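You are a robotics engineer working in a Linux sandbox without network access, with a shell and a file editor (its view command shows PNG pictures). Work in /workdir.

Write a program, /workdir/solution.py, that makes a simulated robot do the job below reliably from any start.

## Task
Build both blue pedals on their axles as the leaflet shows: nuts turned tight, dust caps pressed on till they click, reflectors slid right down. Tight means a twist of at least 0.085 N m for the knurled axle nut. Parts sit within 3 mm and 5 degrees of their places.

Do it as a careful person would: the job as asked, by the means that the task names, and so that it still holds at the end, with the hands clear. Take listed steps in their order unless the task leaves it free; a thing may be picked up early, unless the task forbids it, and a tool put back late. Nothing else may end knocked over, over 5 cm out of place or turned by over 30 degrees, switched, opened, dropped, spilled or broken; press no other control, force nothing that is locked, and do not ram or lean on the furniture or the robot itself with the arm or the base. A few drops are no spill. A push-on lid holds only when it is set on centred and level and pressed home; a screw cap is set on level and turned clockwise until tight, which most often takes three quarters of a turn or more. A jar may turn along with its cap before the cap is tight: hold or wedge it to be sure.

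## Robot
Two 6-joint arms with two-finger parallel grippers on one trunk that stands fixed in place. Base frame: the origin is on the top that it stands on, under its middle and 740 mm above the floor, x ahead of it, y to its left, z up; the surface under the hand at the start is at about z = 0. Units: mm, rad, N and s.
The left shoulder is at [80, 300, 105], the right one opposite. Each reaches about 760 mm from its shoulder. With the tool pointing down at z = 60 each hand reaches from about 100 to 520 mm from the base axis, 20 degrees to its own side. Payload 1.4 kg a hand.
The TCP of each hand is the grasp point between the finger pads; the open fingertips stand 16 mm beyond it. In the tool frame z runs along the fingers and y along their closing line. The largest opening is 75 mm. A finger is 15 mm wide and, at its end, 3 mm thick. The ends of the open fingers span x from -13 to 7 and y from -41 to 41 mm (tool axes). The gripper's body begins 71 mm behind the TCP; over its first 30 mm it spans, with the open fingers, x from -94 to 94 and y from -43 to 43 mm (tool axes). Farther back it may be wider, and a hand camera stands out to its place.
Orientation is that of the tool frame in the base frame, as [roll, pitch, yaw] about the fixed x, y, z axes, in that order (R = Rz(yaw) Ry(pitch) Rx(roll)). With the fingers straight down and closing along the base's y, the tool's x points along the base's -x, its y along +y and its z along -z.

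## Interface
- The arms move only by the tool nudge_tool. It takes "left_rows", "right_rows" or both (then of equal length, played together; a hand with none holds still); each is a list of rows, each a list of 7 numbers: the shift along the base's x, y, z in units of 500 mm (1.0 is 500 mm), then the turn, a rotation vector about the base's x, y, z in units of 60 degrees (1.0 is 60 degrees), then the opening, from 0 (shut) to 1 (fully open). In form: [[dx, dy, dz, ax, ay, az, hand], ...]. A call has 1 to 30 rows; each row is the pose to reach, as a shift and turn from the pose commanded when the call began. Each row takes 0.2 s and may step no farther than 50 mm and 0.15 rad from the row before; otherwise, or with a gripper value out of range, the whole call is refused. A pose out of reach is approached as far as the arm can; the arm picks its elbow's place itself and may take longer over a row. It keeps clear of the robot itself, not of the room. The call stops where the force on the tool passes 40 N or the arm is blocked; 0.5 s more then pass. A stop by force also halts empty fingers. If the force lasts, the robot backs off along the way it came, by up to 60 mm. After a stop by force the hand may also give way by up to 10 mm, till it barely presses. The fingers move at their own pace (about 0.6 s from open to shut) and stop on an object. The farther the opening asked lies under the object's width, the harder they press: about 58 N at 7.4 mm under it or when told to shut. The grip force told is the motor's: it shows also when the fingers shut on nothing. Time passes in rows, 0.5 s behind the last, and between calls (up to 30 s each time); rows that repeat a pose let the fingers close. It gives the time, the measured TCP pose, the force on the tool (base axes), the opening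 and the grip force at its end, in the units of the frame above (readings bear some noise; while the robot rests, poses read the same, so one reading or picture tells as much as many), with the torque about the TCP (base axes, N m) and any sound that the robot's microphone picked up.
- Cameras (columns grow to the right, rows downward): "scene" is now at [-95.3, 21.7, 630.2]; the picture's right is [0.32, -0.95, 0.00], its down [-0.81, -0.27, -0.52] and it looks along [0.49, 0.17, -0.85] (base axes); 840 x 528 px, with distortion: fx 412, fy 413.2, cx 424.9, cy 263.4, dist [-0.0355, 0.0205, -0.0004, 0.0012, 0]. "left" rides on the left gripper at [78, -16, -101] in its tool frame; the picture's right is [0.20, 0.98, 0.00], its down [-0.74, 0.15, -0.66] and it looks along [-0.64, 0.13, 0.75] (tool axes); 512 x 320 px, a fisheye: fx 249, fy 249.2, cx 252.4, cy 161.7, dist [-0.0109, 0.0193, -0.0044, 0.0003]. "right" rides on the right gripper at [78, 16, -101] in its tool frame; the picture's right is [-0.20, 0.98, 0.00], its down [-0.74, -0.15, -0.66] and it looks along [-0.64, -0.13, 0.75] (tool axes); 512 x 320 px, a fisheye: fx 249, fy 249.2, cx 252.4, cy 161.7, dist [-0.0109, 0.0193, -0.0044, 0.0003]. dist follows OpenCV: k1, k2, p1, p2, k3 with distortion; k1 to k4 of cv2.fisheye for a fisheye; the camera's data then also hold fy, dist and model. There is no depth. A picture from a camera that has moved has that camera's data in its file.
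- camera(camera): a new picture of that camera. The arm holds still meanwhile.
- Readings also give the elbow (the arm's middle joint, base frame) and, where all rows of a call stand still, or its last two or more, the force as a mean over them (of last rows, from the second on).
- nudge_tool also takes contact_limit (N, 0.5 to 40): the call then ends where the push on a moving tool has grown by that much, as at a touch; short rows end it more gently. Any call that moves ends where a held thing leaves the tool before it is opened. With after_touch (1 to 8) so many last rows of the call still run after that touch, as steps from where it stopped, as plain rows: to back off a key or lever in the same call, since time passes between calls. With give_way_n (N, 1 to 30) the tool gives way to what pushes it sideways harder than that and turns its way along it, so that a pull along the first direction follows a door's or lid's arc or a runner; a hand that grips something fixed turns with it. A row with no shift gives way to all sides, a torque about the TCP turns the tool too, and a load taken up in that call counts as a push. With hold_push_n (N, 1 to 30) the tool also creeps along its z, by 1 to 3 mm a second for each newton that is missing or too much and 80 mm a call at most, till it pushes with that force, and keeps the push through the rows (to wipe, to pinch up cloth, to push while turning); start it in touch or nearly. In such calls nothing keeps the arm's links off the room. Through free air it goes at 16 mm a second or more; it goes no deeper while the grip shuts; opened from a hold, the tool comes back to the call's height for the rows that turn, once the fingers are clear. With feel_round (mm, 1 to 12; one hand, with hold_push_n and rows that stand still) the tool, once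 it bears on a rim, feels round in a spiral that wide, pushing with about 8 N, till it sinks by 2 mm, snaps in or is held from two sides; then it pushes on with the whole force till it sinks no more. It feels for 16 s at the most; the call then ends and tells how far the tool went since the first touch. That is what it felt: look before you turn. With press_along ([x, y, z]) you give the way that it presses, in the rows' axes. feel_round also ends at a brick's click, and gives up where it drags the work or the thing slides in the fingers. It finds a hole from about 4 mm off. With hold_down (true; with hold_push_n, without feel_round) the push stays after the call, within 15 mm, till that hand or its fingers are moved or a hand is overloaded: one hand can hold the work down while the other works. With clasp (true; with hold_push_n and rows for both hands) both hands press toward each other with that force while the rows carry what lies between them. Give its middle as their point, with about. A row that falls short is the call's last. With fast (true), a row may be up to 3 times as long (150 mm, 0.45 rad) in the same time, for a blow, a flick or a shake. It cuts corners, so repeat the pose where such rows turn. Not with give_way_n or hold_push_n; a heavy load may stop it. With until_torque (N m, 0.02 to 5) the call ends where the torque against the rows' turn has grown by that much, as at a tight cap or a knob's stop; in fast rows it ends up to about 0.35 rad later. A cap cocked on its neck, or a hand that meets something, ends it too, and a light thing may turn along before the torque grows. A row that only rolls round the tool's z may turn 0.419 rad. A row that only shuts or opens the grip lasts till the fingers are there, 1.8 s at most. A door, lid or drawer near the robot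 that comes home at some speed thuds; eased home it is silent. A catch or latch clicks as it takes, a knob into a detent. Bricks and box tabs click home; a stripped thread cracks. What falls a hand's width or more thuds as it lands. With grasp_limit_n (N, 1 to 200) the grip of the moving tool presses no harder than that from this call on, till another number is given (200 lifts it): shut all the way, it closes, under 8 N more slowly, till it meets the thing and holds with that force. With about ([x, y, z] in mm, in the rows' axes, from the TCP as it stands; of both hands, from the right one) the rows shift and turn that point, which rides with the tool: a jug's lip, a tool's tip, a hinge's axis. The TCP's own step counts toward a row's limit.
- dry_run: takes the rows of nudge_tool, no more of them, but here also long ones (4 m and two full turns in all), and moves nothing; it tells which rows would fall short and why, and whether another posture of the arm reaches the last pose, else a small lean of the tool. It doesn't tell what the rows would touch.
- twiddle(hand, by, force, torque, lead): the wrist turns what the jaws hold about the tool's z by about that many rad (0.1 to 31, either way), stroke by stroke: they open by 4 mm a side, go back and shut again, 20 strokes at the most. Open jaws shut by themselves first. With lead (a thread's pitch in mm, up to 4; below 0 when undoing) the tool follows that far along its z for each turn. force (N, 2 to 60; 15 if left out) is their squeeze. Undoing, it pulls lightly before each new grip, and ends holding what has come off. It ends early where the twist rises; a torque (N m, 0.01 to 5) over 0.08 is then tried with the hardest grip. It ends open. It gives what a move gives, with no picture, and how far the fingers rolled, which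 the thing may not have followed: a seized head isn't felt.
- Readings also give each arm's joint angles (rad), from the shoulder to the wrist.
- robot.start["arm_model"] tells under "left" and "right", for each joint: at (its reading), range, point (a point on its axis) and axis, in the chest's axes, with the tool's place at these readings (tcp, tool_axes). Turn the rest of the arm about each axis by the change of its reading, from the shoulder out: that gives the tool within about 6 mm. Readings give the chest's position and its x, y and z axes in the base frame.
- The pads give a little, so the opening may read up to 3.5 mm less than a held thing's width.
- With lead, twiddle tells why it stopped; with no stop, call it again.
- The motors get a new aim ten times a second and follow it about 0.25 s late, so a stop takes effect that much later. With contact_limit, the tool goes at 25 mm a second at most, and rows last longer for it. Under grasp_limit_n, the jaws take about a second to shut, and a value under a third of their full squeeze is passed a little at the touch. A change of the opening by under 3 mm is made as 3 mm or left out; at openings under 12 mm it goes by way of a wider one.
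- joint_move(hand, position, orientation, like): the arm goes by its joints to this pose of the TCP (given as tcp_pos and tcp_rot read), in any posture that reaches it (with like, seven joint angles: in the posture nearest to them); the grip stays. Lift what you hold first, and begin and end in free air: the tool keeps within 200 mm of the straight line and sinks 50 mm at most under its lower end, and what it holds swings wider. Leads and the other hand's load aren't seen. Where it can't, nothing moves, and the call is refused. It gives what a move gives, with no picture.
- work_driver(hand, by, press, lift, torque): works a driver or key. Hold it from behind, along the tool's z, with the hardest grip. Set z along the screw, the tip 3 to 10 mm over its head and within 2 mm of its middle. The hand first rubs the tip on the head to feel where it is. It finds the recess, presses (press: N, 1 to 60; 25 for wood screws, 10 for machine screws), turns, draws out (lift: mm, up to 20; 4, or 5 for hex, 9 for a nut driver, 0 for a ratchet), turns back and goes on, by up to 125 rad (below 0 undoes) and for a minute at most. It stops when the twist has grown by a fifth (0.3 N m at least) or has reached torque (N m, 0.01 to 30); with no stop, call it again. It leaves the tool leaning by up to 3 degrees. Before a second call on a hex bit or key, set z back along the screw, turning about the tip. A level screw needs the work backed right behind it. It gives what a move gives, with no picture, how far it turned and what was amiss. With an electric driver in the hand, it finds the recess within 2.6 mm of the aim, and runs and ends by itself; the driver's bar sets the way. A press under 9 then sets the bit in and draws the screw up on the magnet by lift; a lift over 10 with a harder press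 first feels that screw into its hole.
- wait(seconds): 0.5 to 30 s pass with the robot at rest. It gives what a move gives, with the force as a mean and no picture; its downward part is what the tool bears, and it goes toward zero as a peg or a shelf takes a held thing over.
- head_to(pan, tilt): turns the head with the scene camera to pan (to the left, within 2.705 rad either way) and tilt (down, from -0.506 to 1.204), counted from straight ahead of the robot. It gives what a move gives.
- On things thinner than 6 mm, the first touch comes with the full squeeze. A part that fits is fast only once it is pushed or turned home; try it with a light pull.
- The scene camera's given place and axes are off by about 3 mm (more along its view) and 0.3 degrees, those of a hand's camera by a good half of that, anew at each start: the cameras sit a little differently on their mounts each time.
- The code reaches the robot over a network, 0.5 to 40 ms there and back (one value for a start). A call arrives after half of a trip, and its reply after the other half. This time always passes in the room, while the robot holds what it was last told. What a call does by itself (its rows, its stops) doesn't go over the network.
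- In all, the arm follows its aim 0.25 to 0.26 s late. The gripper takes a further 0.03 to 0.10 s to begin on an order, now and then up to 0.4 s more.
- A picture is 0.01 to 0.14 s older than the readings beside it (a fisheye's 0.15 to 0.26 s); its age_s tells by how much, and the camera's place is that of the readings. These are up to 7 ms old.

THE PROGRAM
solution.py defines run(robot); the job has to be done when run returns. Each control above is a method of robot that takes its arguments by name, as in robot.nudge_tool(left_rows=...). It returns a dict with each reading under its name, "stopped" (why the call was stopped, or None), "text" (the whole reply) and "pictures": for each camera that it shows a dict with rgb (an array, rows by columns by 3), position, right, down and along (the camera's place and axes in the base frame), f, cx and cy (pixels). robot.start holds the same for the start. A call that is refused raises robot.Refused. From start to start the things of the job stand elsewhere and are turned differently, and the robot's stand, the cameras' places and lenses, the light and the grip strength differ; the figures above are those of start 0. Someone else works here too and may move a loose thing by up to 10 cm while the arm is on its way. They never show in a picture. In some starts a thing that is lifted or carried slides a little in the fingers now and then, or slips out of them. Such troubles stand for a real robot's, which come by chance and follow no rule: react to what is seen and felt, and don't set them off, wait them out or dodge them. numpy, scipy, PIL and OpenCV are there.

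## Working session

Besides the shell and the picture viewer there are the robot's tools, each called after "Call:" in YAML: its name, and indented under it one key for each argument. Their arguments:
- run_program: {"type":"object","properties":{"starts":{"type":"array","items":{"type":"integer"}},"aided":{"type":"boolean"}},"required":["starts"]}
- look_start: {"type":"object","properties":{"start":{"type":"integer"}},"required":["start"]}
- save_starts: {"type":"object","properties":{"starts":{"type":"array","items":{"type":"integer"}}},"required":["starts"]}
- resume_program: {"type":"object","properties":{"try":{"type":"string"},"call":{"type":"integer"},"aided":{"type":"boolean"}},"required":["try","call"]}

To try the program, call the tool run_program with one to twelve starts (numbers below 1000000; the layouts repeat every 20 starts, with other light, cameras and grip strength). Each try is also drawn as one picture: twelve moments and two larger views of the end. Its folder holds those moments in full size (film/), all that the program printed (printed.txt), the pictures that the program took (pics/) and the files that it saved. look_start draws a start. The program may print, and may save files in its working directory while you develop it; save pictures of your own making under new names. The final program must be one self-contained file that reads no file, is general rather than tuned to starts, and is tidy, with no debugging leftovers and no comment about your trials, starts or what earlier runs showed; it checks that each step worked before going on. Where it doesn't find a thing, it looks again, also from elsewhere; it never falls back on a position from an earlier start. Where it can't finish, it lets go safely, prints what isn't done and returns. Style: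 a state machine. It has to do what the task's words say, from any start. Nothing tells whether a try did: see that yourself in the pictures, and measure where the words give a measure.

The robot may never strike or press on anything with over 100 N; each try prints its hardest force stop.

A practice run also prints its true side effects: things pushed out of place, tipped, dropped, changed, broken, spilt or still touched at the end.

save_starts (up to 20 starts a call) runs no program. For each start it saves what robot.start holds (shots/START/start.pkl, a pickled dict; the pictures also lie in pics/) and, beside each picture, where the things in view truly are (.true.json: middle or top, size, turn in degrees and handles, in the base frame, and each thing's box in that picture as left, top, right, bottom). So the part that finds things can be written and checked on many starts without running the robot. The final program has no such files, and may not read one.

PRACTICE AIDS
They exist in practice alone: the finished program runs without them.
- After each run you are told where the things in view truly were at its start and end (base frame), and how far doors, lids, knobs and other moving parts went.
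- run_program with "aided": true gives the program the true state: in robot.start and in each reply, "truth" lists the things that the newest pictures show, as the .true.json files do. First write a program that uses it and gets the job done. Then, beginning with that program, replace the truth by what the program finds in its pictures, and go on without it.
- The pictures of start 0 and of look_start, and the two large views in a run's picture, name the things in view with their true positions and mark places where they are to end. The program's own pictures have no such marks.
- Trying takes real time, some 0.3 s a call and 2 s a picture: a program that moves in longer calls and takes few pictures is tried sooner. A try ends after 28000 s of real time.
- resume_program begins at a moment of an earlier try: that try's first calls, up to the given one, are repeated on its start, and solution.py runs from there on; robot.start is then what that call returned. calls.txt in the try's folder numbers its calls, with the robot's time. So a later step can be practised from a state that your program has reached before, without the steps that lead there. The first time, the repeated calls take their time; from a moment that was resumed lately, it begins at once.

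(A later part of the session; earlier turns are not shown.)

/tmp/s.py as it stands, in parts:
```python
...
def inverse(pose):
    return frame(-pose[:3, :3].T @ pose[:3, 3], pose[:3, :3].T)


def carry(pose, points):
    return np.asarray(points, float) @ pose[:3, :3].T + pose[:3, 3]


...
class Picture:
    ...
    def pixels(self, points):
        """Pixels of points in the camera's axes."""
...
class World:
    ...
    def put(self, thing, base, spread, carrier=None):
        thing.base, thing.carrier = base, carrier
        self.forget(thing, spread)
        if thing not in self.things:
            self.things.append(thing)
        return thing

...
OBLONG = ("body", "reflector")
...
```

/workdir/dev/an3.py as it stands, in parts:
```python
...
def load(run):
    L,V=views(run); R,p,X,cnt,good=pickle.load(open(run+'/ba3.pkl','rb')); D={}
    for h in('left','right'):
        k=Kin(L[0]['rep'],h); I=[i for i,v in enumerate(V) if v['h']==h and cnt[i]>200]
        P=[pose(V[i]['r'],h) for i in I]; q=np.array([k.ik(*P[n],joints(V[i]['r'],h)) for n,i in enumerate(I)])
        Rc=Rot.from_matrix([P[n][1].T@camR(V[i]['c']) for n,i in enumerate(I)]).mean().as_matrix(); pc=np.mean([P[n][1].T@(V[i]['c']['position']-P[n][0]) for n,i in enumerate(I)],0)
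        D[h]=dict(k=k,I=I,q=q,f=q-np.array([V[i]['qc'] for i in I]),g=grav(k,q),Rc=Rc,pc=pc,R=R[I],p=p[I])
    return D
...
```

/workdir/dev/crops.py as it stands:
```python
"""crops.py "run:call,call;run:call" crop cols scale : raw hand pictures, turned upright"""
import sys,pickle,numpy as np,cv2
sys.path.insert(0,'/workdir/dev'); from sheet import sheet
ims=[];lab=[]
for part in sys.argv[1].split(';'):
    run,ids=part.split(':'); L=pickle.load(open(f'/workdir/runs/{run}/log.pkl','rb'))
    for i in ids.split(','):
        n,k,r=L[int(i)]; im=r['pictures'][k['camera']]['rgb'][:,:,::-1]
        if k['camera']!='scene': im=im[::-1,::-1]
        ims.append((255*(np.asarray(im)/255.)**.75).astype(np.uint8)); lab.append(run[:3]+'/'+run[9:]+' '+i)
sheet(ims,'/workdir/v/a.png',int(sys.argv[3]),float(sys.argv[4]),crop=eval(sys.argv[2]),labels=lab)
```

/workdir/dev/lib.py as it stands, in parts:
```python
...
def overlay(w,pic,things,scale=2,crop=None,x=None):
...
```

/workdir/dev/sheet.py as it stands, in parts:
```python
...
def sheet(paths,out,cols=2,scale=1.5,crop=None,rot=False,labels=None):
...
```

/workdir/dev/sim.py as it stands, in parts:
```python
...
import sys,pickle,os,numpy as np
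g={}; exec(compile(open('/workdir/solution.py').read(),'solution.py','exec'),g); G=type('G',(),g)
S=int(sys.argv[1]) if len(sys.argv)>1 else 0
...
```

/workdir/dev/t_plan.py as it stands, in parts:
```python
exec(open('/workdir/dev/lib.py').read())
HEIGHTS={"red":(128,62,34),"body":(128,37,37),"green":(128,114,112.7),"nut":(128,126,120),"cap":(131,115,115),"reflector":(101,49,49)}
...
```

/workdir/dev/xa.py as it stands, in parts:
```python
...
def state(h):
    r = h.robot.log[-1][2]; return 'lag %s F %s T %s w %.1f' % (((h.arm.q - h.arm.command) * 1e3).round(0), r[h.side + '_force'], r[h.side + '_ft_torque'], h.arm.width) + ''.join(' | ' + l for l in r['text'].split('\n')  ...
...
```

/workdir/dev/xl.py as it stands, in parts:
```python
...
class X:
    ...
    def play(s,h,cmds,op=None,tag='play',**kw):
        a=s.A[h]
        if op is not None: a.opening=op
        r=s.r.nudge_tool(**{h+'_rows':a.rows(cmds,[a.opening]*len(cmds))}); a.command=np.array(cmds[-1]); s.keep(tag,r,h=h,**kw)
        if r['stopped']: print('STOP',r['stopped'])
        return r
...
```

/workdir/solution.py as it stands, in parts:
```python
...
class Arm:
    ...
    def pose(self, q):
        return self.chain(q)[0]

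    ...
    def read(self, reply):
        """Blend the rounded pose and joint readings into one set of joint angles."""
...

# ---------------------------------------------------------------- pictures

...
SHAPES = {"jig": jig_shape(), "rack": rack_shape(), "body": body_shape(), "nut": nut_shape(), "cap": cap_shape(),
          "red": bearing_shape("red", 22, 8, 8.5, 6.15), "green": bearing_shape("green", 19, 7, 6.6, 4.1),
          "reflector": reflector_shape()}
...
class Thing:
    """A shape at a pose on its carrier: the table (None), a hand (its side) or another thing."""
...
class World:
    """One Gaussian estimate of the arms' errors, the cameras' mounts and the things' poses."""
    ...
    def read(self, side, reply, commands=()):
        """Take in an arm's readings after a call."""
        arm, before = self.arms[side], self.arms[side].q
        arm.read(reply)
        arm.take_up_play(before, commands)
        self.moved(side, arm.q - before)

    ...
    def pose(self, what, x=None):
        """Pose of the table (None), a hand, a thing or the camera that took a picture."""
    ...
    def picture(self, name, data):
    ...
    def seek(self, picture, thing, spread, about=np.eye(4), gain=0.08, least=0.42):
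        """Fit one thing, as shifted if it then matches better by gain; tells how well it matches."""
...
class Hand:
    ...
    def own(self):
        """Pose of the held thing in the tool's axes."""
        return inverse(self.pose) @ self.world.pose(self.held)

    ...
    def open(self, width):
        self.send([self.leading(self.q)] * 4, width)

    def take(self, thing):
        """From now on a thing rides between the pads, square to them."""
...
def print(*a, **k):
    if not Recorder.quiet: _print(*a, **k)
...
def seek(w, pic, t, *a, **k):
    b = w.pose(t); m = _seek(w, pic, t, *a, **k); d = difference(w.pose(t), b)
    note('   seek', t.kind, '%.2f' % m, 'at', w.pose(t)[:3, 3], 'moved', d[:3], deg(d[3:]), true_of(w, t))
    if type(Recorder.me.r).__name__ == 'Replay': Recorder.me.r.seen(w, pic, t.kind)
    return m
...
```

```bash
cd /workdir && grep -v "open \[" runs/018_start1/notes.txt | cut -c1-170 | head -215
```

```text
#0 == unfold 
#4 == survey 
#7 == calibrate 
#20 == approach red left cost 1.2 lean 12 -105 -120 from [269.5 239.2  13. ]
#23    seek red 0.72 at [269.5 239.4  13. ] moved [0. 0. 0.] [-0. -0.  0.] true-est [1.5 1.6 0. ] tilt 0 est 0.0
#27    seek red 0.58 at [269.5 239.3  13. ] moved [-0.  0. -0.] [-0. -0. -0.] true-est [1.5 1.7 0. ] tilt 0 est 0.0
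#27 == grasp 
#28    glide to z 28.6 miss [-0.2 -0.4  0.5] F [0.2, 1.1, 3.1] w 36.0
#30    seek red 0.52 at [269.2 238.8  14.2] moved [-0.   0.   1.1] [-0.7 -4.1  0. ] true-est [ 1.1  2.1 -1.2] tilt 0 est 4.2
#32    seek red 0.46 at [267.4 239.3  33.3] moved [-0.2  0.   0.2] [-0.  -0.1  0. ] true-est [ 1.9  1.6 -1.3] tilt 0 est 4.0
#32 == bring 
#34    seek red 0.55 at [382.2 127.2 144.1] moved [-0.5  0.3 -0.5] [ 1.7  2.9 -0. ] true-est [ 2.6  2.  -1. ] tilt 4 est 3.0
#34 == align 
#41    seek red 0.54 at [383.9 128.1 133.1] moved [-0. -0. -0.] [ 0.1  0.1 -0. ] true-est [ 2.1  1.9 -1.1] tilt 1 est 0.1
#43    seek red 0.51 at [383.2 127.5 132. ] moved [-0.  0.  0.] [ 0.1  0.1 -0. ] true-est [ 2.8  1.6 -1. ] tilt 1 est 0.2
#43 == insert 
#44    glide to z 136.8 miss [-0.2  0.   0.3] F [5.9, -3.2, 2.5] w 20.2
#45    glide to z 117.1 miss [-0.6  0.5 -0.5] F [6.4, -3.2, 2.1] w 20.2
#46    glide to z 97.5 miss [-0.6  0.7  0.1] F [6.0, -2.4, 1.0] w 20.2
#47    glide to z 77.8 miss [-0.1  0.6  0.1] F [0.4, 0.3, 2.7] w 20.2
#47 == release 
#49 == check 
#50    seek red 0.93 at [383.3 127.4  34. ] moved [-0.1 -0.2 -0. ] [ 0. -0.  0.] true-est [1.7 2.6 0. ] tilt 0 est 0.0
#50 == approach red right cost 1.3 lean 18 -30 -45 from [292.3  20.2  13. ]
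#53    seek red 0.73 at [292.2  20.2  13. ] moved [-0.  0.  0.] [ 0. -0. -0.] true-est [1.8 1.8 0. ] tilt 0 est 0.0
#57    seek red 0.70 at [292.2  20.3  13. ] moved [-0.  0.  0.] [ 0. -0. -0.] true-est [1.8 1.7 0. ] tilt 0 est 0.0
#57 == grasp 
#58    glide to z 28.9 miss [ 0.5 -0.6 -1. ] F [0.4, -0.8, 3.6] w 36.0
#60    seek red 0.70 at [292.9  20.1  13. ] moved [0.2 0.3 0.4] [ 0.2 -0.1  0. ] true-est [ 2.1  1.9 -0. ] tilt 0 est 0.1
#62    seek red 0.67 at [292.1  19.3  32.2] moved [-0.  -0.1  0.1] [ 0.2 -0.1  0. ] true-est [ 1.9  1.7 -0.2] tilt 0 est 0.2
#62 == bring 
#64    seek red 0.57 at [383.7 -14.  142. ] moved [-0. -0.  0.] [ 0.1 -0.1 -0. ] true-est [ 2.3  2.  -0. ] tilt 0 est 0.2
#64 == align 
#73    seek red 0.61 at [383.3 -12.2 133.4] moved [-0. -0.  0.] [ 0.1 -0.1 -0. ] true-est [ 1.7  2.2 -0.4] tilt 0 est 0.3
#73 == insert 
#74    glide to z 135.6 miss [0.7 0.  0.8] F [5.9, 5.4, 2.7] w 20.8
#75    glide to z 115.9 miss [ 0.5 -0.1  1.8] F [5.5, 5.2, 2.3] w 20.8
#76    glide to z 96.3 miss [0.6 0.  2.9] F [4.3, 2.0, 2.1] w 20.8
#77    glide to z 76.6 miss [ 0.5 -0.2  1. ] F [0.5, -0.6, 2.3] w 20.8
#77 == release 
#79 == check 
#80    seek red 0.92 at [382.8 -12.4  33.7] moved [-0.  -0.1 -0.3] [ 0. -0.  0.] true-est [2.2 2.4 0.3] tilt 0 est 0.0
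#80 == approach body left cost 1.4 lean 24 -135 -135 from [161.6 109.5   0. ]
#83    seek body 0.73 at [161.6 109.6  -0. ] moved [ 0.   0.1 -0. ] [ 0.  0. -0.] true-est [1.4 1.4 0. ] tilt 0 est 0.0
#87    seek body 0.72 at [161.6 109.6  -0. ] moved [ 0.  0. -0.] [0. 0. 0.] true-est [1.4 1.4 0. ] tilt 0 est 0.0
#87 == grasp 
#88    glide to z 84.0 miss [-0.8  0.9 -0.6] F [0.0, 0.3, 1.5] w 40.2
#90    seek body 0.72 at [161.4 110.2   0.1] moved [-0.2  0.3  0.3] [ 0.1 -0.   0. ] true-est [ 1.6  0.9 -0.1] tilt 0 est 0.2
#92    seek body 0.73 at [158.3 116.6   6.3] moved [ -1.3   1.5 -10.2] [-0.1 -0.2 -0.8] true-est [ 1.6  1.1 -0.3] tilt 1 est 1.0
#92 == bring 
#94    seek body 0.77 at [381.5 132.  140. ] moved [ 0.1 -0.  -0. ] [-0.  -0.1 -0.1] true-est [ 2.   1.5 -1. ] tilt 1 est 1.1
#94 == align 
#101    seek body 0.75 at [384.  127.8 132.4] moved [ 0. -0. -0.] [-0. -0. -0.] true-est [ 2.   2.1 -0.4] tilt 0 est 0.2
#105    seek body 0.76 at [383.5 127.6 132.3] moved [ 0. -0.  0.] [-0. -0.  0.] true-est [ 1.5  2.3 -0.3] tilt 0 est 0.1
#105 == insert 
#106    glide to z 214.8 miss [ 0.7 -0.2 -2. ] F [5.3, -1.7, 3.2] w 25.1
#107    glide to z 193.8 miss [ 0.6 -0.1 -0.6] F [5.2, -2.7, 2.4] w 25.1
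#108    glide to z 172.8 miss [ 0.3  0.2 -0.3] F [5.6, -3.3, 2.5] w 25.1
#109    glide to z 151.8 miss [-0.5 -0.6 -2.1] F [5.6, -0.8, 1.9] w 25.1
#110    glide to z 130.8 miss [0.3 0.  0.6] F [4.4, -1.8, 2.5] w 25.1
#110 == press_home 
#111    press 4 [382.5 128.6  35.8] F [-0.1, -0.4, 6.8]
#112    press 8 [382.1 128.7  35. ] F [-1.5, -0.1, 11.7]
#115    seek body 0.75 at [383.4 128.1  37.4] moved [ 0. -0.  0.] [-0. -0.  0.] true-est [ 1.5  2.  -0.4] tilt 0 est 0.3
#115 == release 
#115    open None grip 51.4 25.1
#117 == check 
#118    seek body 0.79 at [383.5 127.8  37.5] moved [0.  0.2 0.5] [ 0.1  0.  -0. ] true-est [ 1.5  2.3 -0.5] tilt 0 est 0.1
#118 == approach body right cost 1.6 lean 30 150 -30 from [ 435.3 -103.4   -0. ]
#121    seek body 0.77 at [ 435.3 -103.4   -0. ] moved [-0.  0. -0.] [-0.  0. -0.] true-est [2.7 2.4 0. ] tilt 0 est 0.0
#126    seek body 0.80 at [ 435.3 -103.4   -0. ] moved [ 0.  0. -0.] [-0.  0. -0.] true-est [2.7 2.4 0. ] tilt 0 est 0.0
#126 == grasp 
#127    glide to z 83.8 miss [-0.1 -0.   0.5] F [0.8, 0.2, 1.3] w 39.8
#129    seek body 0.77 at [ 435.2 -103.5   -0.1] moved [-0.1  0.2  0.1] [ 0.1  0.  -0.2] true-est [2.8 2.4 0.1] tilt 0 est 0.1
#131    seek body 0.76 at [ 428.9 -107.3   14.5] moved [-0.  0.  0.] [-0.  0.  0.] true-est [ 3.2  2.7 -0.5] tilt 2 est 1.7
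#131 == bring 
#133    seek body 0.73 at [379.5 -14.5 138.5] moved [ 0.  0. -0.] [-0. -0. -0.] true-est [ 2.1  2.9 -0.5] tilt 1 est 1.2
#133 == align 
#142    seek body 0.73 at [382.4 -13.5 129.4] moved [0. 0. 0.] [ 0. -0. -0.] true-est [ 2.3  2.4 -0.4] tilt 0 est 0.4
#146    seek body 0.74 at [382.9 -12.1 132.6] moved [ 0.  0. -0.] [-0. -0. -0.] true-est [2.  2.2 0.4] tilt 0 est 0.2
#146 == insert 
#147    glide to z 205.3 miss [ 0.4 -0.7 -0.1] F [5.3, 2.5, 1.5] w 26.4
#148    glide to z 184.3 miss [-0.4  1.6  1.6] F [4.8, 3.4, 3.1] w 26.4
#149    glide to z 163.3 miss [0.4 0.4 2. ] F [4.7, 3.3, 1.5] w 26.4
#150    glide to z 142.3 miss [0.8 0.6 0.9] F [5.3, 4.9, 1.3] w 26.4
#151    glide to z 121.3 miss [0.7 0.3 0.4] F [5.8, 4.2, 1.9] w 26.4
#151 == press_home 
#152    press 4 [382.2 -13.5  34.1] F [-0.3, 0.0, 3.7]
#153    press 8 [381.8 -14.6  33.2] F [0.5, 0.4, 14.1]
#156    seek body 0.67 at [382.9 -12.5  36.8] moved [-0. -0.  0.] [-0.  0. -0.] true-est [2.1 2.4 0.2] tilt 0 est 0.3
#156 == release 
#156    open None grip 51.2 26.4
#158 == check 
#159    seek body 0.73 at [382.9 -12.5  36.8] moved [ 0.  -0.  -0.2] [-0.1 -0.  -0. ] true-est [2.1 2.5 0.2] tilt 0 est 0.1
#159 == approach green left cost 1.4 lean 12 -90 -120 from [263.8 294.   13. ]
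#162    seek green 0.66 at [263.8 293.9  13. ] moved [ 0. -0.  0.] [ 0. -0.  0.] true-est [0.2 2.1 0.5] tilt 0 est 0.0
#169    seek green 0.57 at [263.8 293.9  13. ] moved [-0.  0.  0.] [ 0. -0. -0.] true-est [0.2 2.1 0.5] tilt 0 est 0.0
#169 == grasp 
#170    glide to z 31.1 miss [ 0.2 -0.1  0.5] F [-0.2, -0.6, 2.1] w 33.1
#172    seek green 0.40 at [263.9 293.9  13. ] moved [0. 0. 0.] [0. 0. 0.] true-est [0.1 2.1 0.5] tilt 0 est 0.1
#174    seek green 0.34 at [262.2 294.   31.7] moved [0. 0. 0.] [0. 0. 0.] true-est [ 0.8  2.  -0.2] tilt 1 est 0.5
#174 == bring 
#176    seek green 0.65 at [379.7 125.7 141.2] moved [-0.7  0.4  1. ] [-1.4 -2.3 -0. ] true-est [ 2.4  2.2 -0.7] tilt 0 est 2.3
#176 == align 
#182    seek green 0.73 at [384.  127.8 132.3] moved [-0.2  0.1  0.2] [0.1 0.1 0. ] true-est [ 2.   2.2 -0.8] tilt 3 est 0.1
#187    seek green 0.76 at [383.3 127.4 132.3] moved [-0.1  0.   0.1] [0. 0. 0.] true-est [ 2.7  1.6 -1.8] tilt 3 est 0.0
#187 == insert 
#188    glide to z 138.5 miss [-0.5  0.3  0.3] F [4.1, -2.4, 2.5] w 17.8
#189    glide to z 131.5 miss [-0.6  0.4  1.8] F [5.6, -3.3, 2.2] w 17.8
#189 == release 
#191 == check 
#192    seek green 0.63 at [383.4 127.4 112.5] moved [-0.1 -0.2 -0.2] [ 0. -0.  0.] true-est [1.6 2.6 0. ] tilt 2 est 0.0
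#192 == approach green right cost 1.6 lean 18 -45 -45 from [297.9 -34.6  13. ]
#195    seek green 0.73 at [297.9 -34.6  13. ] moved [0. 0. 0.] [ 0. -0. -0.] true-est [2.1 1.6 0.5] tilt 0 est 0.0
#201    seek green 0.66 at [297.9 -34.6  13. ] moved [0. 0. 0.] [ 0. -0. -0.] true-est [2.1 1.6 0.5] tilt 0 est 0.0
#201 == grasp 
#202    glide to z 31.4 miss [1.7 2.1 5. ] F [-2.1, 2.0, 6.0] w 33.1
#203    glide to z 31.4 miss [1.7 2.  4.8] F [-2.8, -1.2, 4.6] w 33.2
#203    XX Trouble('the fingers met something')
#203 == recover 
#205 == survey 
#209    seek cap 0.94 at [253.2 -93.4  -0. ] moved [-0. -0. -0.] [-0.  0. -0.] true-est [1.8 2.4 0.5] tilt 0 est 0.0
#209    seek cap 0.81 at [541.5 289.9  -0. ] moved [ 0.  0. -0.] [ 0. -0.  0.] true-est [0.5 3.1 0.5] tilt 0 est 0.0
#209    seek nut 0.92 at [450.1 219.9   0. ] moved [-0.  0.  0.] [ 0. -0. -0.] true-est [0.9 2.1 0.5] tilt 0 est 0.0
#209    seek nut 0.94 at [ 310.1 -102.5    0. ] moved [0. 0. 0.] [-0. -0.  0.] true-est [1.9 2.5 0.5] tilt 0 est 0.0
#209 == approach green right cost 1.6 lean 18 -45 -45 from [297.9 -34.6  13. ]
#211    seek green 0.71 at [297.9 -34.6  13. ] moved [0. 0. 0.] [ 0. -0. -0.] true-est [2.1 1.6 0.5] tilt 0 est 0.0
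#214    seek green 0.68 at [297.9 -34.6  13. ] moved [0. 0. 0.] [ 0. -0. -0.] true-est [2.1 1.6 0.5] tilt 0 est 0.0
#214 == grasp 
#215    glide to z 31.4 miss [1.6 1.3 5.6] F [-2.5, -0.8, 5.4] w 33.2
#216    glide to z 31.4 miss [2.6 2.4 5.1] F [-4.0, -0.6, 4.4] w 33.1
#216    XX Trouble('the fingers met something')
#216 == recover 
#218 == survey 
#222    seek cap 0.92 at [253.1 -93.4  -0. ] moved [-0. -0. -0.] [-0.  0. -0.] true-est [1.9 2.4 0.5] tilt 0 est 0.0
#222    seek cap 0.82 at [541.5 289.9  -0. ] moved [ 0.  0. -0.] [ 0. -0.  0.] true-est [0.5 3.1 0.5] tilt 0 est 0.0
#222    seek nut 0.92 at [450.1 219.9   0. ] moved [-0.  0.  0.] [ 0. -0. -0.] true-est [0.9 2.1 0.5] tilt 0 est 0.0
#222    seek nut 0.95 at [ 310.  -102.4    0. ] moved [0. 0. 0.] [-0. -0.  0.] true-est [2.  2.4 0.5] tilt 0 est 0.0
#222 == approach green right cost 1.6 lean 18 -45 -45 from [297.9 -34.5  13. ]
#224    seek green 0.73 at [297.9 -34.5  13. ] moved [0. 0. 0.] [ 0. -0. -0.] true-est [2.1 1.5 0.5] tilt 0 est 0.0
#227    seek green 0.70 at [297.9 -34.5  13. ] moved [0. 0. 0.] [ 0. -0. -0.] true-est [2.1 1.5 0.5] tilt 0 est 0.0
#227 == grasp 
#228    glide to z 31.4 miss [0.5 0.4 5.2] F [-2.3, -0.8, 4.7] w 33.2
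#229    glide to z 31.4 miss [1.6 1.6 4.4] F [-2.4, -0.6, 5.8] w 33.1
#229    XX Trouble('the fingers met something')
#229 == recover 
#231 == survey 
#235    seek cap 0.93 at [253.1 -93.4  -0. ] moved [-0. -0. -0.] [-0.  0. -0.] true-est [1.9 2.4 0.5] tilt 0 est 0.0
#235    seek cap 0.82 at [541.5 289.9  -0. ] moved [ 0.  0. -0.] [-0. -0.  0.] true-est [0.5 3.1 0.5] tilt 0 est 0.0
#235    seek nut 0.92 at [450.1 219.9   0. ] moved [-0.  0.  0.] [ 0. -0. -0.] true-est [0.9 2.1 0.5] tilt 0 est 0.0
#235    seek nut 0.96 at [ 310.  -102.4    0. ] moved [0. 0. 0.] [-0. -0.  0.] true-est [2.  2.4 0.5] tilt 0 est 0.0
#235 == approach green right cost 1.6 lean 18 -45 -45 from [297.9 -34.5  13. ]
#237    seek green 0.71 at [297.9 -34.5  13. ] moved [0. 0. 0.] [ 0. -0. -0.] true-est [2.1 1.5 0.5] tilt 0 est 0.0
#239    seek green 0.73 at [297.9 -34.5  13. ] moved [0. 0. 0.] [ 0. -0. -0.] true-est [2.1 1.5 0.5] tilt 0 est 0.0
#239 == grasp 
#240    glide to z 31.4 miss [0.4 0.7 4.8] F [-1.7, -0.8, 5.9] w 33.1
#241    glide to z 31.4 miss [0.3 0.6 4.7] F [-2.9, -1.1, 5.8] w 33.1
#241    XX Trouble('the fingers met something')
#241 == recover 
#243 == survey 
#247    seek cap 0.93 at [253.  -93.4  -0. ] moved [-0. -0. -0.] [ 0.  0. -0.] true-est [2.  2.4 0.5] tilt 0 est 0.0
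#247    seek cap 0.83 at [541.5 289.9  -0. ] moved [ 0. -0. -0.] [ 0. -0.  0.] true-est [0.5 3.1 0.5] tilt 0 est 0.0
#247    seek nut 0.92 at [450.1 219.9   0. ] moved [-0.  0.  0.] [ 0. -0. -0.] true-est [0.9 2.1 0.5] tilt 0 est 0.0
#247    seek nut 0.95 at [ 310.  -102.3    0. ] moved [0. 0. 0.] [-0. -0.  0.] true-est [2.  2.3 0.5] tilt 0 est 0.0
#247 == approach green right cost 1.6 lean 18 -45 -45 from [297.8 -34.5  13. ]
#249    seek green 0.71 at [297.8 -34.5  13. ] moved [0. 0. 0.] [ 0. -0. -0.] true-est [2.2 1.5 0.5] tilt 0 est 0.0
#252    seek green 0.73 at [297.8 -34.5  13. ] moved [-0.  0.  0.] [ 0. -0. -0.] true-est [2.2 1.5 0.5] tilt 0 est 0.0
#252 == grasp 
#253    glide to z 31.4 miss [-0.7  2.4  0.1] F [-0.2, 0.2, 2.6] w 33.4
#255    seek green 0.60 at [295.9 -34.1  13.5] moved [-0.6 -0.9  0.4] [ 2.7 -2.2  0.1] true-est [2.3 2.2 0.1] tilt 1 est 3.5
#257    seek green 0.58 at [294.6 -35.1  32. ] moved [-0.2 -0.2  0.2] [ 0.1 -0.1 -0. ] true-est [ 2.5  2.3 -0.5] tilt 0 est 3.3
#257 == bring 
#259    seek green 0.65 at [381.2 -12.1 143.9] moved [-0.1 -0.   0.1] [ 0.1 -0.1 -0. ] true-est [ 2.8  2.1 -1.4] tilt 3 est 0.2
#259 == align 
#268    seek green 0.65 at [381.6 -13.2 129.4] moved [-0.1 -0.1  0.1] [-0.  0. -0.] true-est [ 2.4  2.1 -0.9] tilt 4 est 0.7
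#271    seek green 0.65 at [382.5 -12.3 132. ] moved [-0.1 -0.1  0.1] [-0.1  0.1 -0. ] true-est [ 2.5  2.3 -0.5] tilt 3 est 0.2
#271 == insert 
#272    glide to z 138.3 miss [-0.5 -0.4  1.9] F [5.9, 4.2, 3.5] w 17.5
#273    glide to z 131.3 miss [-0.5 -0.4  2.3] F [5.6, 6.0, 3.1] w 17.5
#273 == release 
#275 == check 
#276    seek green 0.68 at [382.9 -12.3 113.5] moved [ 0.1 -0.   0.8] [ 0. -0. -0.] true-est [2.1 2.3 0. ] tilt 3 est 0.0
#276 == approach nut left cost 2.5 lean 12 -15 -120 from [450.2 220.    0. ]
#279    seek nut 0.69 at [450.3 219.4   0. ] moved [ 0.1 -0.6  0. ] [ 0. -0.  0.] true-est [0.7 2.6 0.5] tilt 0 est 0.0
#283    seek nut 0.71 at [450.2 219.4   0. ] moved [-0.  0.  0.] [ 0. -0.  0.] true-est [0.8 2.6 0.5] tilt 0 est 0.0
#283 == grasp 
#284    glide to z 19.1 miss [-0.4  0.2  0.4] F [-0.3, -0.2, 3.0] w 32.8
#286    seek nut 0.61 at [449.7 219.6   0.9] moved [-0.6  0.2  0.9] [-0.5 -1.8  0. ] true-est [ 1.5  2.4 -0.4] tilt 0 est 1.9
#288    seek nut 0.59 at [448.6 219.8  19.9] moved [ 0.  0. -0.] [0.1 0.4 0. ] true-est [ 1.5  3.2 -1.4] tilt 0 est 1.3
#288 == bring 
#290    seek nut 0.55 at [380.5 124.3 143.4] moved [-0.1  0.   0.5] [-2.1 -3.6  0. ] true-est [ 1.8  2.5 -1.9] tilt 2 est 4.1
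#290 == align 
#299    seek nut 0.52 at [383.4 128.8 133.1] moved [-0.6  0.3  0.6] [0.2 0.3 0. ] true-est [ 2.6  2.3 -1.6] tilt 5 est 0.4
#301    seek nut 0.58 at [383.2 127.4 132.4] moved [-0.3  0.1  0.3] [0.1 0.2 0. ] true-est [ 2.8  1.6 -1.9] tilt 4 est 0.2
#301 == insert 
#302    glide to z 143.4 miss [-0.5 -0.1  2.3] F [6.7, -3.0, 3.2] w 16.6
#302 == press_home 
#303    press 4 [382.6 127.8 126.3] F [0.1, 1.4, 4.1]
#304    press 8 [383.  127.6 125.7] F [2.2, -1.5, 15.3]
#307    seek nut 0.44 at [381.6 128.9 128. ] moved [-1.4  0.8  0.3] [ 0.1  0.1 -0. ] true-est [ 3.4  1.2 -2.5] tilt 0 est 0.3
#307    XX Trouble('the nut is not down')
#307 == recover 
#308 == bring 
#310    seek nut 0.39 at [381.1 129.  128.9] moved [0. 0. 0.] [0. 0. 0.] true-est [ 3.7  1.1 -3.4] tilt 0 est 2.7
#310 == align 
#319    seek nut 0.44 at [381.5 128.7 128.7] moved [ 0.1 -0.   0.4] [-0.9 -1.6 -0. ] true-est [ 3.5  1.3 -3.2] tilt 0 est 0.6
#328    seek nut 0.49 at [381.6 128.6 129.3] moved [ 0.2 -0.1  0.1] [-1.6 -2.8  0.2] true-est [ 3.6  1.3 -3.8] tilt 0 est 2.8
#337    seek nut 0.43 at [380.6 129.2 128.7] moved [-1.   0.6 -1. ] [1.8 3.  0. ] true-est [ 4.1  1.  -3.2] tilt 0 est 4.2
#346    seek nut 0.47 at [380.5 129.1 128.9] moved [-0.1  0.  -0. ] [0.3 0.5 0.1] true-est [ 4.3  1.  -3.4] tilt 0 est 2.5
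#346 == insert 
#347    glide to z 143.6 miss [-2.7  1.3  2.6] F [5.4, -2.4, 2.8] w 16.3
#347 == press_home 
#348    press 4 [380.6 129.2 127.2] F [-2.5, -0.2, 2.1]
#349    press 8 [380.9 129.  126.5] F [-3.6, 1.7, 7.3]
#352    seek nut 0.40 at [380.8 129.2 128.6] moved [0. 0. 0.] [0. 0. 0.] true-est [ 4.1  0.9 -3.1] tilt 0 est 0.5
```

```bash
cd /workdir && for s in 60 61 62; do echo == $s; awk '/approach reflector/{f=1} f' runs/019_start$s/notes.txt | grep -v "glide\|PECK" | cut -c1-170 | head -24; done
```

```text
== 60
#94 == approach reflector left cost 2.9 lean 12 -90 90 from [256.   31.4   5. ]
#96    seek reflector 0.64 at [256.   31.4   5. ] moved [ 0. -0. -0.] [ 0.  -0.  -0.1] true-est [-1.   3.6 -0. ] tilt 0 est 0.0
#102    seek reflector 0.46 at [256.   31.4   5. ] moved [-0. -0. -0.] [ 0.  -0.  -0.1] true-est [-1.   3.6 -0. ] tilt 0 est 0.0
#102 == grasp 
#105    seek reflector 0.40 at [255.5  30.6   4.9] moved [0. 0. 0.] [0. 0. 0.] true-est [-0.6  4.3  0.1] tilt 0 est 0.0
#107    seek reflector 0.54 at [256.9  31.7  37.5] moved [1.9 0.2 1. ] [ 0.1 -2.9 -0.6] true-est [-0.3  3.4 -0.4] tilt 0 est 2.8
#107 == bring 
#109    seek reflector 0.52 at [384.3 164.5 114.2] moved [-0.2 -0.   0.3] [-0.  -0.1  0.1] true-est [-0.4  3.6 -1.2] tilt 3 est 0.3
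#109 == align 
#114    seek reflector 0.46 at [384.9 163.3 105.2] moved [-0.1 -0.   0.1] [-0. -0.  0.] true-est [ 0.1  3.8 -1.2] tilt 3 est 0.1
#114 SEAT [[  0.    1.    0.  385.1]
 [ -1.    0.    0.  163.5]] [[ -1.   -0.    0.2 386.6]
 [ -0.    1.    0.  163.1]]
== 61
#87 == approach reflector left cost 2.6 lean 12 -90 -90 from [275.  184.2   5. ]
#89    seek reflector 0.65 at [275.  184.2   5. ] moved [-0. -0. -0.] [ 0.  -0.   0.1] true-est [2.  0.8 0. ] tilt 0 est 0.0
#97    seek reflector 0.44 at [273.8 184.    5. ] moved [-1.2 -0.2 -0. ] [-0.  -0.   1.6] true-est [3.2 1.  0. ] tilt 0 est 0.0
#97 == grasp 
#100    seek reflector 0.49 at [273.7 183.3   4.3] moved [0.1 0.  0.1] [-0.   0.1 -0.1] true-est [3.2 0.7 0.7] tilt 0 est 0.2
#102    seek reflector 0.61 at [274.4 184.7  37.8] moved [2.3 0.5 1.2] [ 0.5 -2.9  0.1] true-est [ 2.   0.7 -0.8] tilt 0 est 2.6
#102 == bring 
#104    seek reflector 0.54 at [383.4 166.6 119.4] moved [-0.3  0.   0.3] [ 0.  -0.   0.4] true-est [ 2.9  1.4 -1.4] tilt 2 est 0.5
#104 == align 
#109    seek reflector 0.46 at [383.5 166.3 105.3] moved [-0.1 -0.   0.2] [-0.  -0.1  0.2] true-est [ 2.6  0.6 -1.3] tilt 2 est 0.2
#109 SEAT [[  0.   -1.    0.  383.6]
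 [  1.    0.    0.  166.1]] [[ -1.    0.    0.2 384. ]
 [  0.    1.   -0.  166.3]]
== 62
#95 == approach reflector right cost 2.8 lean 12 -90 -90 from [ 219.8 -110.     5. ]
#97    seek reflector 0.64 at [ 219.7 -109.6    5. ] moved [-0.1  0.4  0. ] [-0.  -0.   0.3] true-est [ 1.3  0.6 -0. ] tilt 0 est 0.0
#104    seek reflector 0.52 at [ 219.6 -109.6    5. ] moved [-0.1 -0.  -0. ] [-0.  -0.   0.2] true-est [ 1.4  0.6 -0. ] tilt 0 est 0.0
#104 == grasp 
#107    seek reflector 0.50 at [ 219.6 -109.2    4.9] moved [-0.1 -0.  -0. ] [ 0.  -0.   0.1] true-est [1.4 1.2 0.1] tilt 0 est 0.2
#109    seek reflector 0.59 at [ 219.5 -111.2   38.1] moved [ 1.4 -0.1  0.9] [-0.1 -2.2  0.6] true-est [ 1.6  1.  -1.1] tilt 1 est 2.1
#109 == bring 
#111    seek reflector 0.71 at [ 335.  -148.8  115. ] moved [-0.  -0.1  0.1] [-0.1 -0.  -0. ] true-est [ 1.   0.6 -1. ] tilt 2 est 0.3
#111 == align 
#120    seek reflector 0.57 at [ 333.8 -148.1  105.1] moved [0. 0. 0.] [-0.  -0.1  0.1] true-est [ 1.2  1.2 -1.1] tilt 3 est 0.2
#120 SEAT [[   0.    -1.     0.   333.4]
 [   1.     0.     0.  -148.1]] [[  -1.     0.     0.2  333.3]
 [   0.     1.     0.  -148.2]]
```

```bash
cd /workdir && python3 dev/crops.py "019_start60:96,105,107,114;019_start61:89,100,102,109;019_start62:97,107,109,120" "(215,60,305,250)" 6 3.4
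```

```text
(no output)
```

View /workdir/v/a.png

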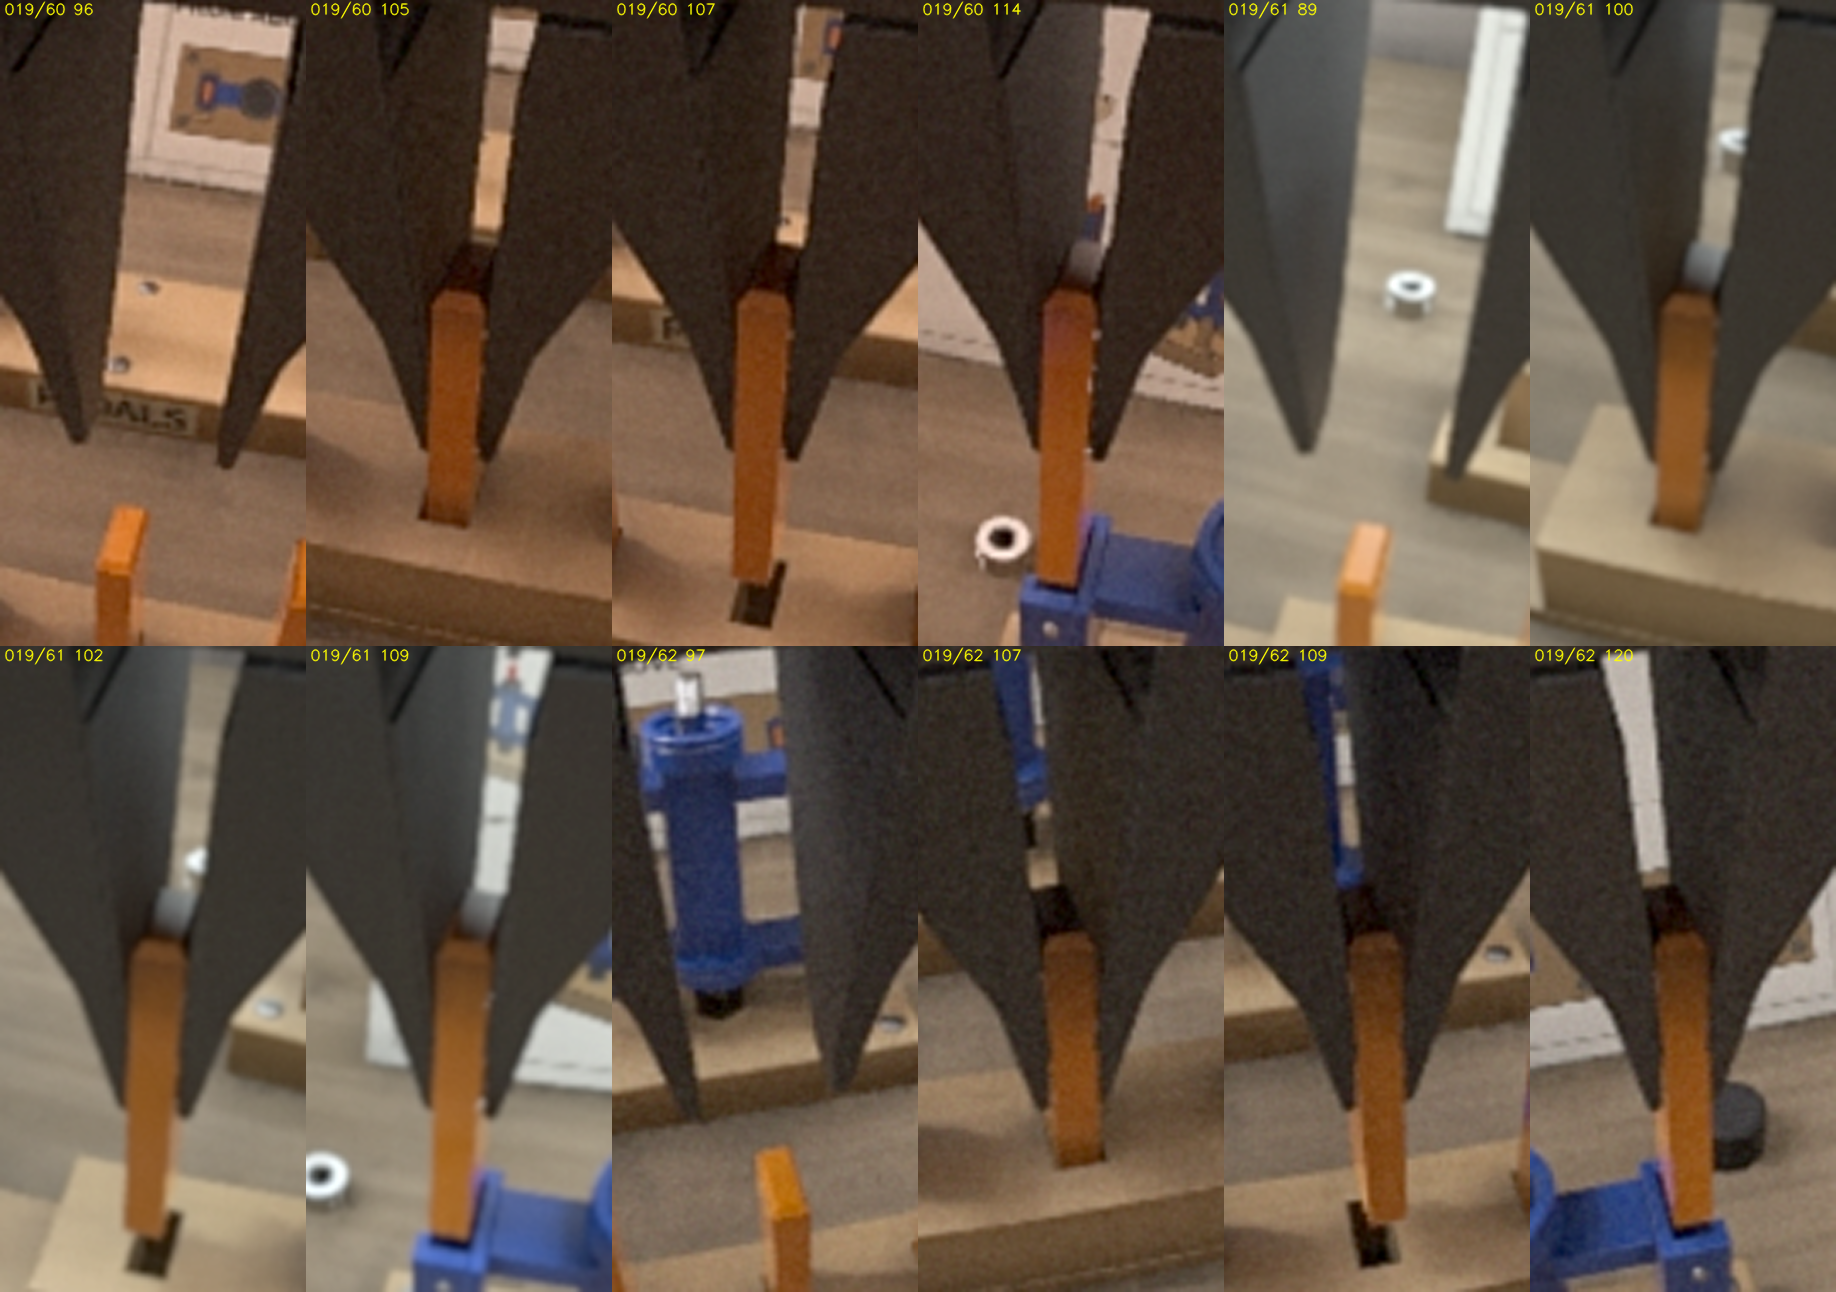

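```bash
cd /workdir && cat > dev/snap.py <<'EOF'
"""snap.py RUN...: replays runs with their own program; saves the world just before each seek, and the grip by geometry"""
import sys,pickle,os,numpy as np
class End(BaseException): pass
def dump(run):
    g={}; exec(compile(open(f'/workdir/runs/{run}/solution.py').read(),'solution.py','exec'),g); g['print']=lambda *a,**k:None
    os.environ['N']=run.split('start')[1]
    out=[]; grip={}; state=['']
    class Replay:
        Refused=ValueError
        def __init__(s): s.log=pickle.load(open(f'/workdir/runs/{run}/log.pkl','rb')); s.start=s.log[0][2]; s.i=0
        def seen(s,*a): pass
        def __getattr__(s,n):
            def f(**k):
                s.i+=1
                if s.i>=len(s.log) or s.log[s.i][0]!=n: raise End()
                return s.log[s.i][2]
            return f
    r=Replay(); W=g['World']; seek=W.seek; take=g['Hand'].take; note=g['note']
    def mynote(*a):
        if a[0]=='==': state[0]=a[1]
    g['note']=mynote
    def mytake(h,t,*a):
        take(h,t,*a); grip[t]=(r.i,h.own.copy())
    def myseek(w,pic,t,*a,**k):
        ix=lambda o: ('T',w.things.index(o)) if isinstance(o,g['Thing']) and o in w.things else None if isinstance(o,g['Thing']) else o
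        if t in w.things: out.append(dict(call=r.i,state=state[0],x=w.x.copy(),cov=w.covariance.copy(),blocks={ix(k):v for k,v in w.blocks.items()},things=[(u.kind,u.base if ix(u.carrier) or u.carrier is None else w.pose(u.carrier)@u.base,ix(u.carrier)) for u in w.things],
            arms={s:(a.q.copy(),a.play.copy(),a.width) for s,a in w.arms.items()},colours=dict(w.table_colours),name=pic.name,data=r.log[r.i][2]['pictures'][pic.name],truth=r.log[r.i][2].get('truth',[]),
            t=w.things.index(t),grip=grip.get(t) if isinstance(t.carrier,str) else None,clutter=np.float16(w.clutter) if pic.name=='scene' else 0))
        return seek(w,pic,t,*a,**k)
    W.seek=myseek; g['Hand'].take=mytake
    try: g['run'](r)
    except End: pass
    os.makedirs('/workdir/snaps',exist_ok=True); pickle.dump((r.start,out),open(f'/workdir/snaps/{run}.pkl','wb')); print(run,len(out),'of',r.i,len(r.log))
for run in sys.argv[1:]: dump(run)
EOF
cat >> dev/lib.py <<'EOF'
def snaps(pattern):
    for f in sorted(glob.glob(f'/workdir/snaps/{pattern}.pkl')):
        start,out=pickle.load(open(f,'rb'))
        for s in out: s['run']=os.path.basename(f)[:-4]; s['start']=start; s['kind']=s['things'][s['t']][0]; yield s
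def restore(s):
    w=World(s['start']); T=[Thing(k,SHAPES[k],b) for k,b,c in s['things']]; ob=lambda k: T[k[1]] if isinstance(k,tuple) and k[0]=='T' else k
    for t,(k,b,c) in zip(T,s['things']): t.carrier=ob(c)
    w.things=T; w.x=s['x'].copy(); w.covariance=s['cov'].copy(); w.blocks={ob(k):v for k,v in s['blocks'].items()}; w.table_colours=dict(s['colours']); w.clutter=np.float32(s['clutter'])
    for side,(q,p,wd) in s['arms'].items(): a=w.arms[side]; a.q,a.play,a.width=q,p,wd
    return w,w.picture(s['name'],s['data']),T[s['t']]
EOF
export OMP_NUM_THREADS=1 OPENBLAS_NUM_THREADS=1
(timeout 550 python3 dev/snap.py 018_start0 018_start3 019_start60 019_start61 019_start62 &  timeout 550 python3 dev/snap.py 018_start1 018_start2 019_start80 017_start0 017_start1; wait) 2>&1 | tail -20; du -sh snaps; df -h /workdir | tail -1
```

```text
018_start0 213 of 1252 1253
018_start3 136 of 666 667
019_start60 22 of 302 303
019_start61 23 of 356 357
019_start62 23 of 341 342
018_start1 209 of 1143 1144
018_start2 121 of 358 359
019_start80 7 of 199 200
017_start0 35 of 187 187
017_start1 30 of 146 146
613M	snaps
/dev/vda        252G  4.3G   77G   6% /
```

```bash
cd /workdir && cat dev/sheet.py && cat > dev/t_held.py <<'EOF'
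exec(open('/workdir/dev/lib.py').read())
kind=sys.argv[1]; over=len(sys.argv)>2 and sys.argv[2]=='o'
ims=[];lab=[];seen={}
for s in snaps(sys.argv[3] if len(sys.argv)>3 else '*'):
    if s['kind']!=kind or s['grip'] is None: continue
    key=(s['run'],s['grip'][0]); seen[key]=seen.get(key,0)+1
    if seen[key]>4: continue
    w,pic,t=restore(s); w.put(t,s['grip'][1],[0.01]*3+[1e-4]*3,t.carrier)
    c=pic.pixels(carry(inverse(w.pose(pic))@w.pose(t),[[0,0,t.shape.height/2]]))[0]; R=(30,26) if kind not in OBLONG else (25,75)
    im=overlay(w,pic,[t] if over else [],4,(c[0]-R[0],c[1]-R[1],c[0]-R[0]+2*R[0],c[1]-R[1]+2*R[1]))[::-1,::-1]
    ims.append(cv2.resize(np.ascontiguousarray(im),(8*R[0],8*R[1]))); lab.append(s['run'][:3]+'/'+s['run'][9:]+' %d'%s['call'])
sheet(ims[:48],'/workdir/v/a.png',8,1,labels=lab)
EOF
export OMP_NUM_THREADS=1 OPENBLAS_NUM_THREADS=1; python3 dev/t_held.py nut
```

```text
import sys, cv2, numpy as np
def sheet(paths,out,cols=2,scale=1.5,crop=None,rot=False,labels=None):
    ims=[]
    for i,p in enumerate(paths):
        im=cv2.imread(p) if isinstance(p,str) else p
        if crop: im=im[crop[1]:crop[3],crop[0]:crop[2]]
        if rot: im=im[::-1,::-1]
        im=cv2.resize(np.ascontiguousarray(im),None,fx=scale,fy=scale,interpolation=cv2.INTER_CUBIC)
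        t=labels[i] if labels else (p.split('/')[-1][:-4] if isinstance(p,str) else str(i))
        cv2.putText(im,t,(4,14),0,0.5,(0,255,255),1,cv2.LINE_AA)
        ims.append(im)
    H=max(i.shape[0] for i in ims); W=max(i.shape[1] for i in ims)
    ims=[cv2.copyMakeBorder(i,0,H-i.shape[0],0,W-i.shape[1],0) for i in ims]
    while len(ims)%cols: ims.append(np.zeros_like(ims[0]))
    cv2.imwrite(out,np.vstack([np.hstack(ims[i:i+cols]) for i in range(0,len(ims),cols)]))
```

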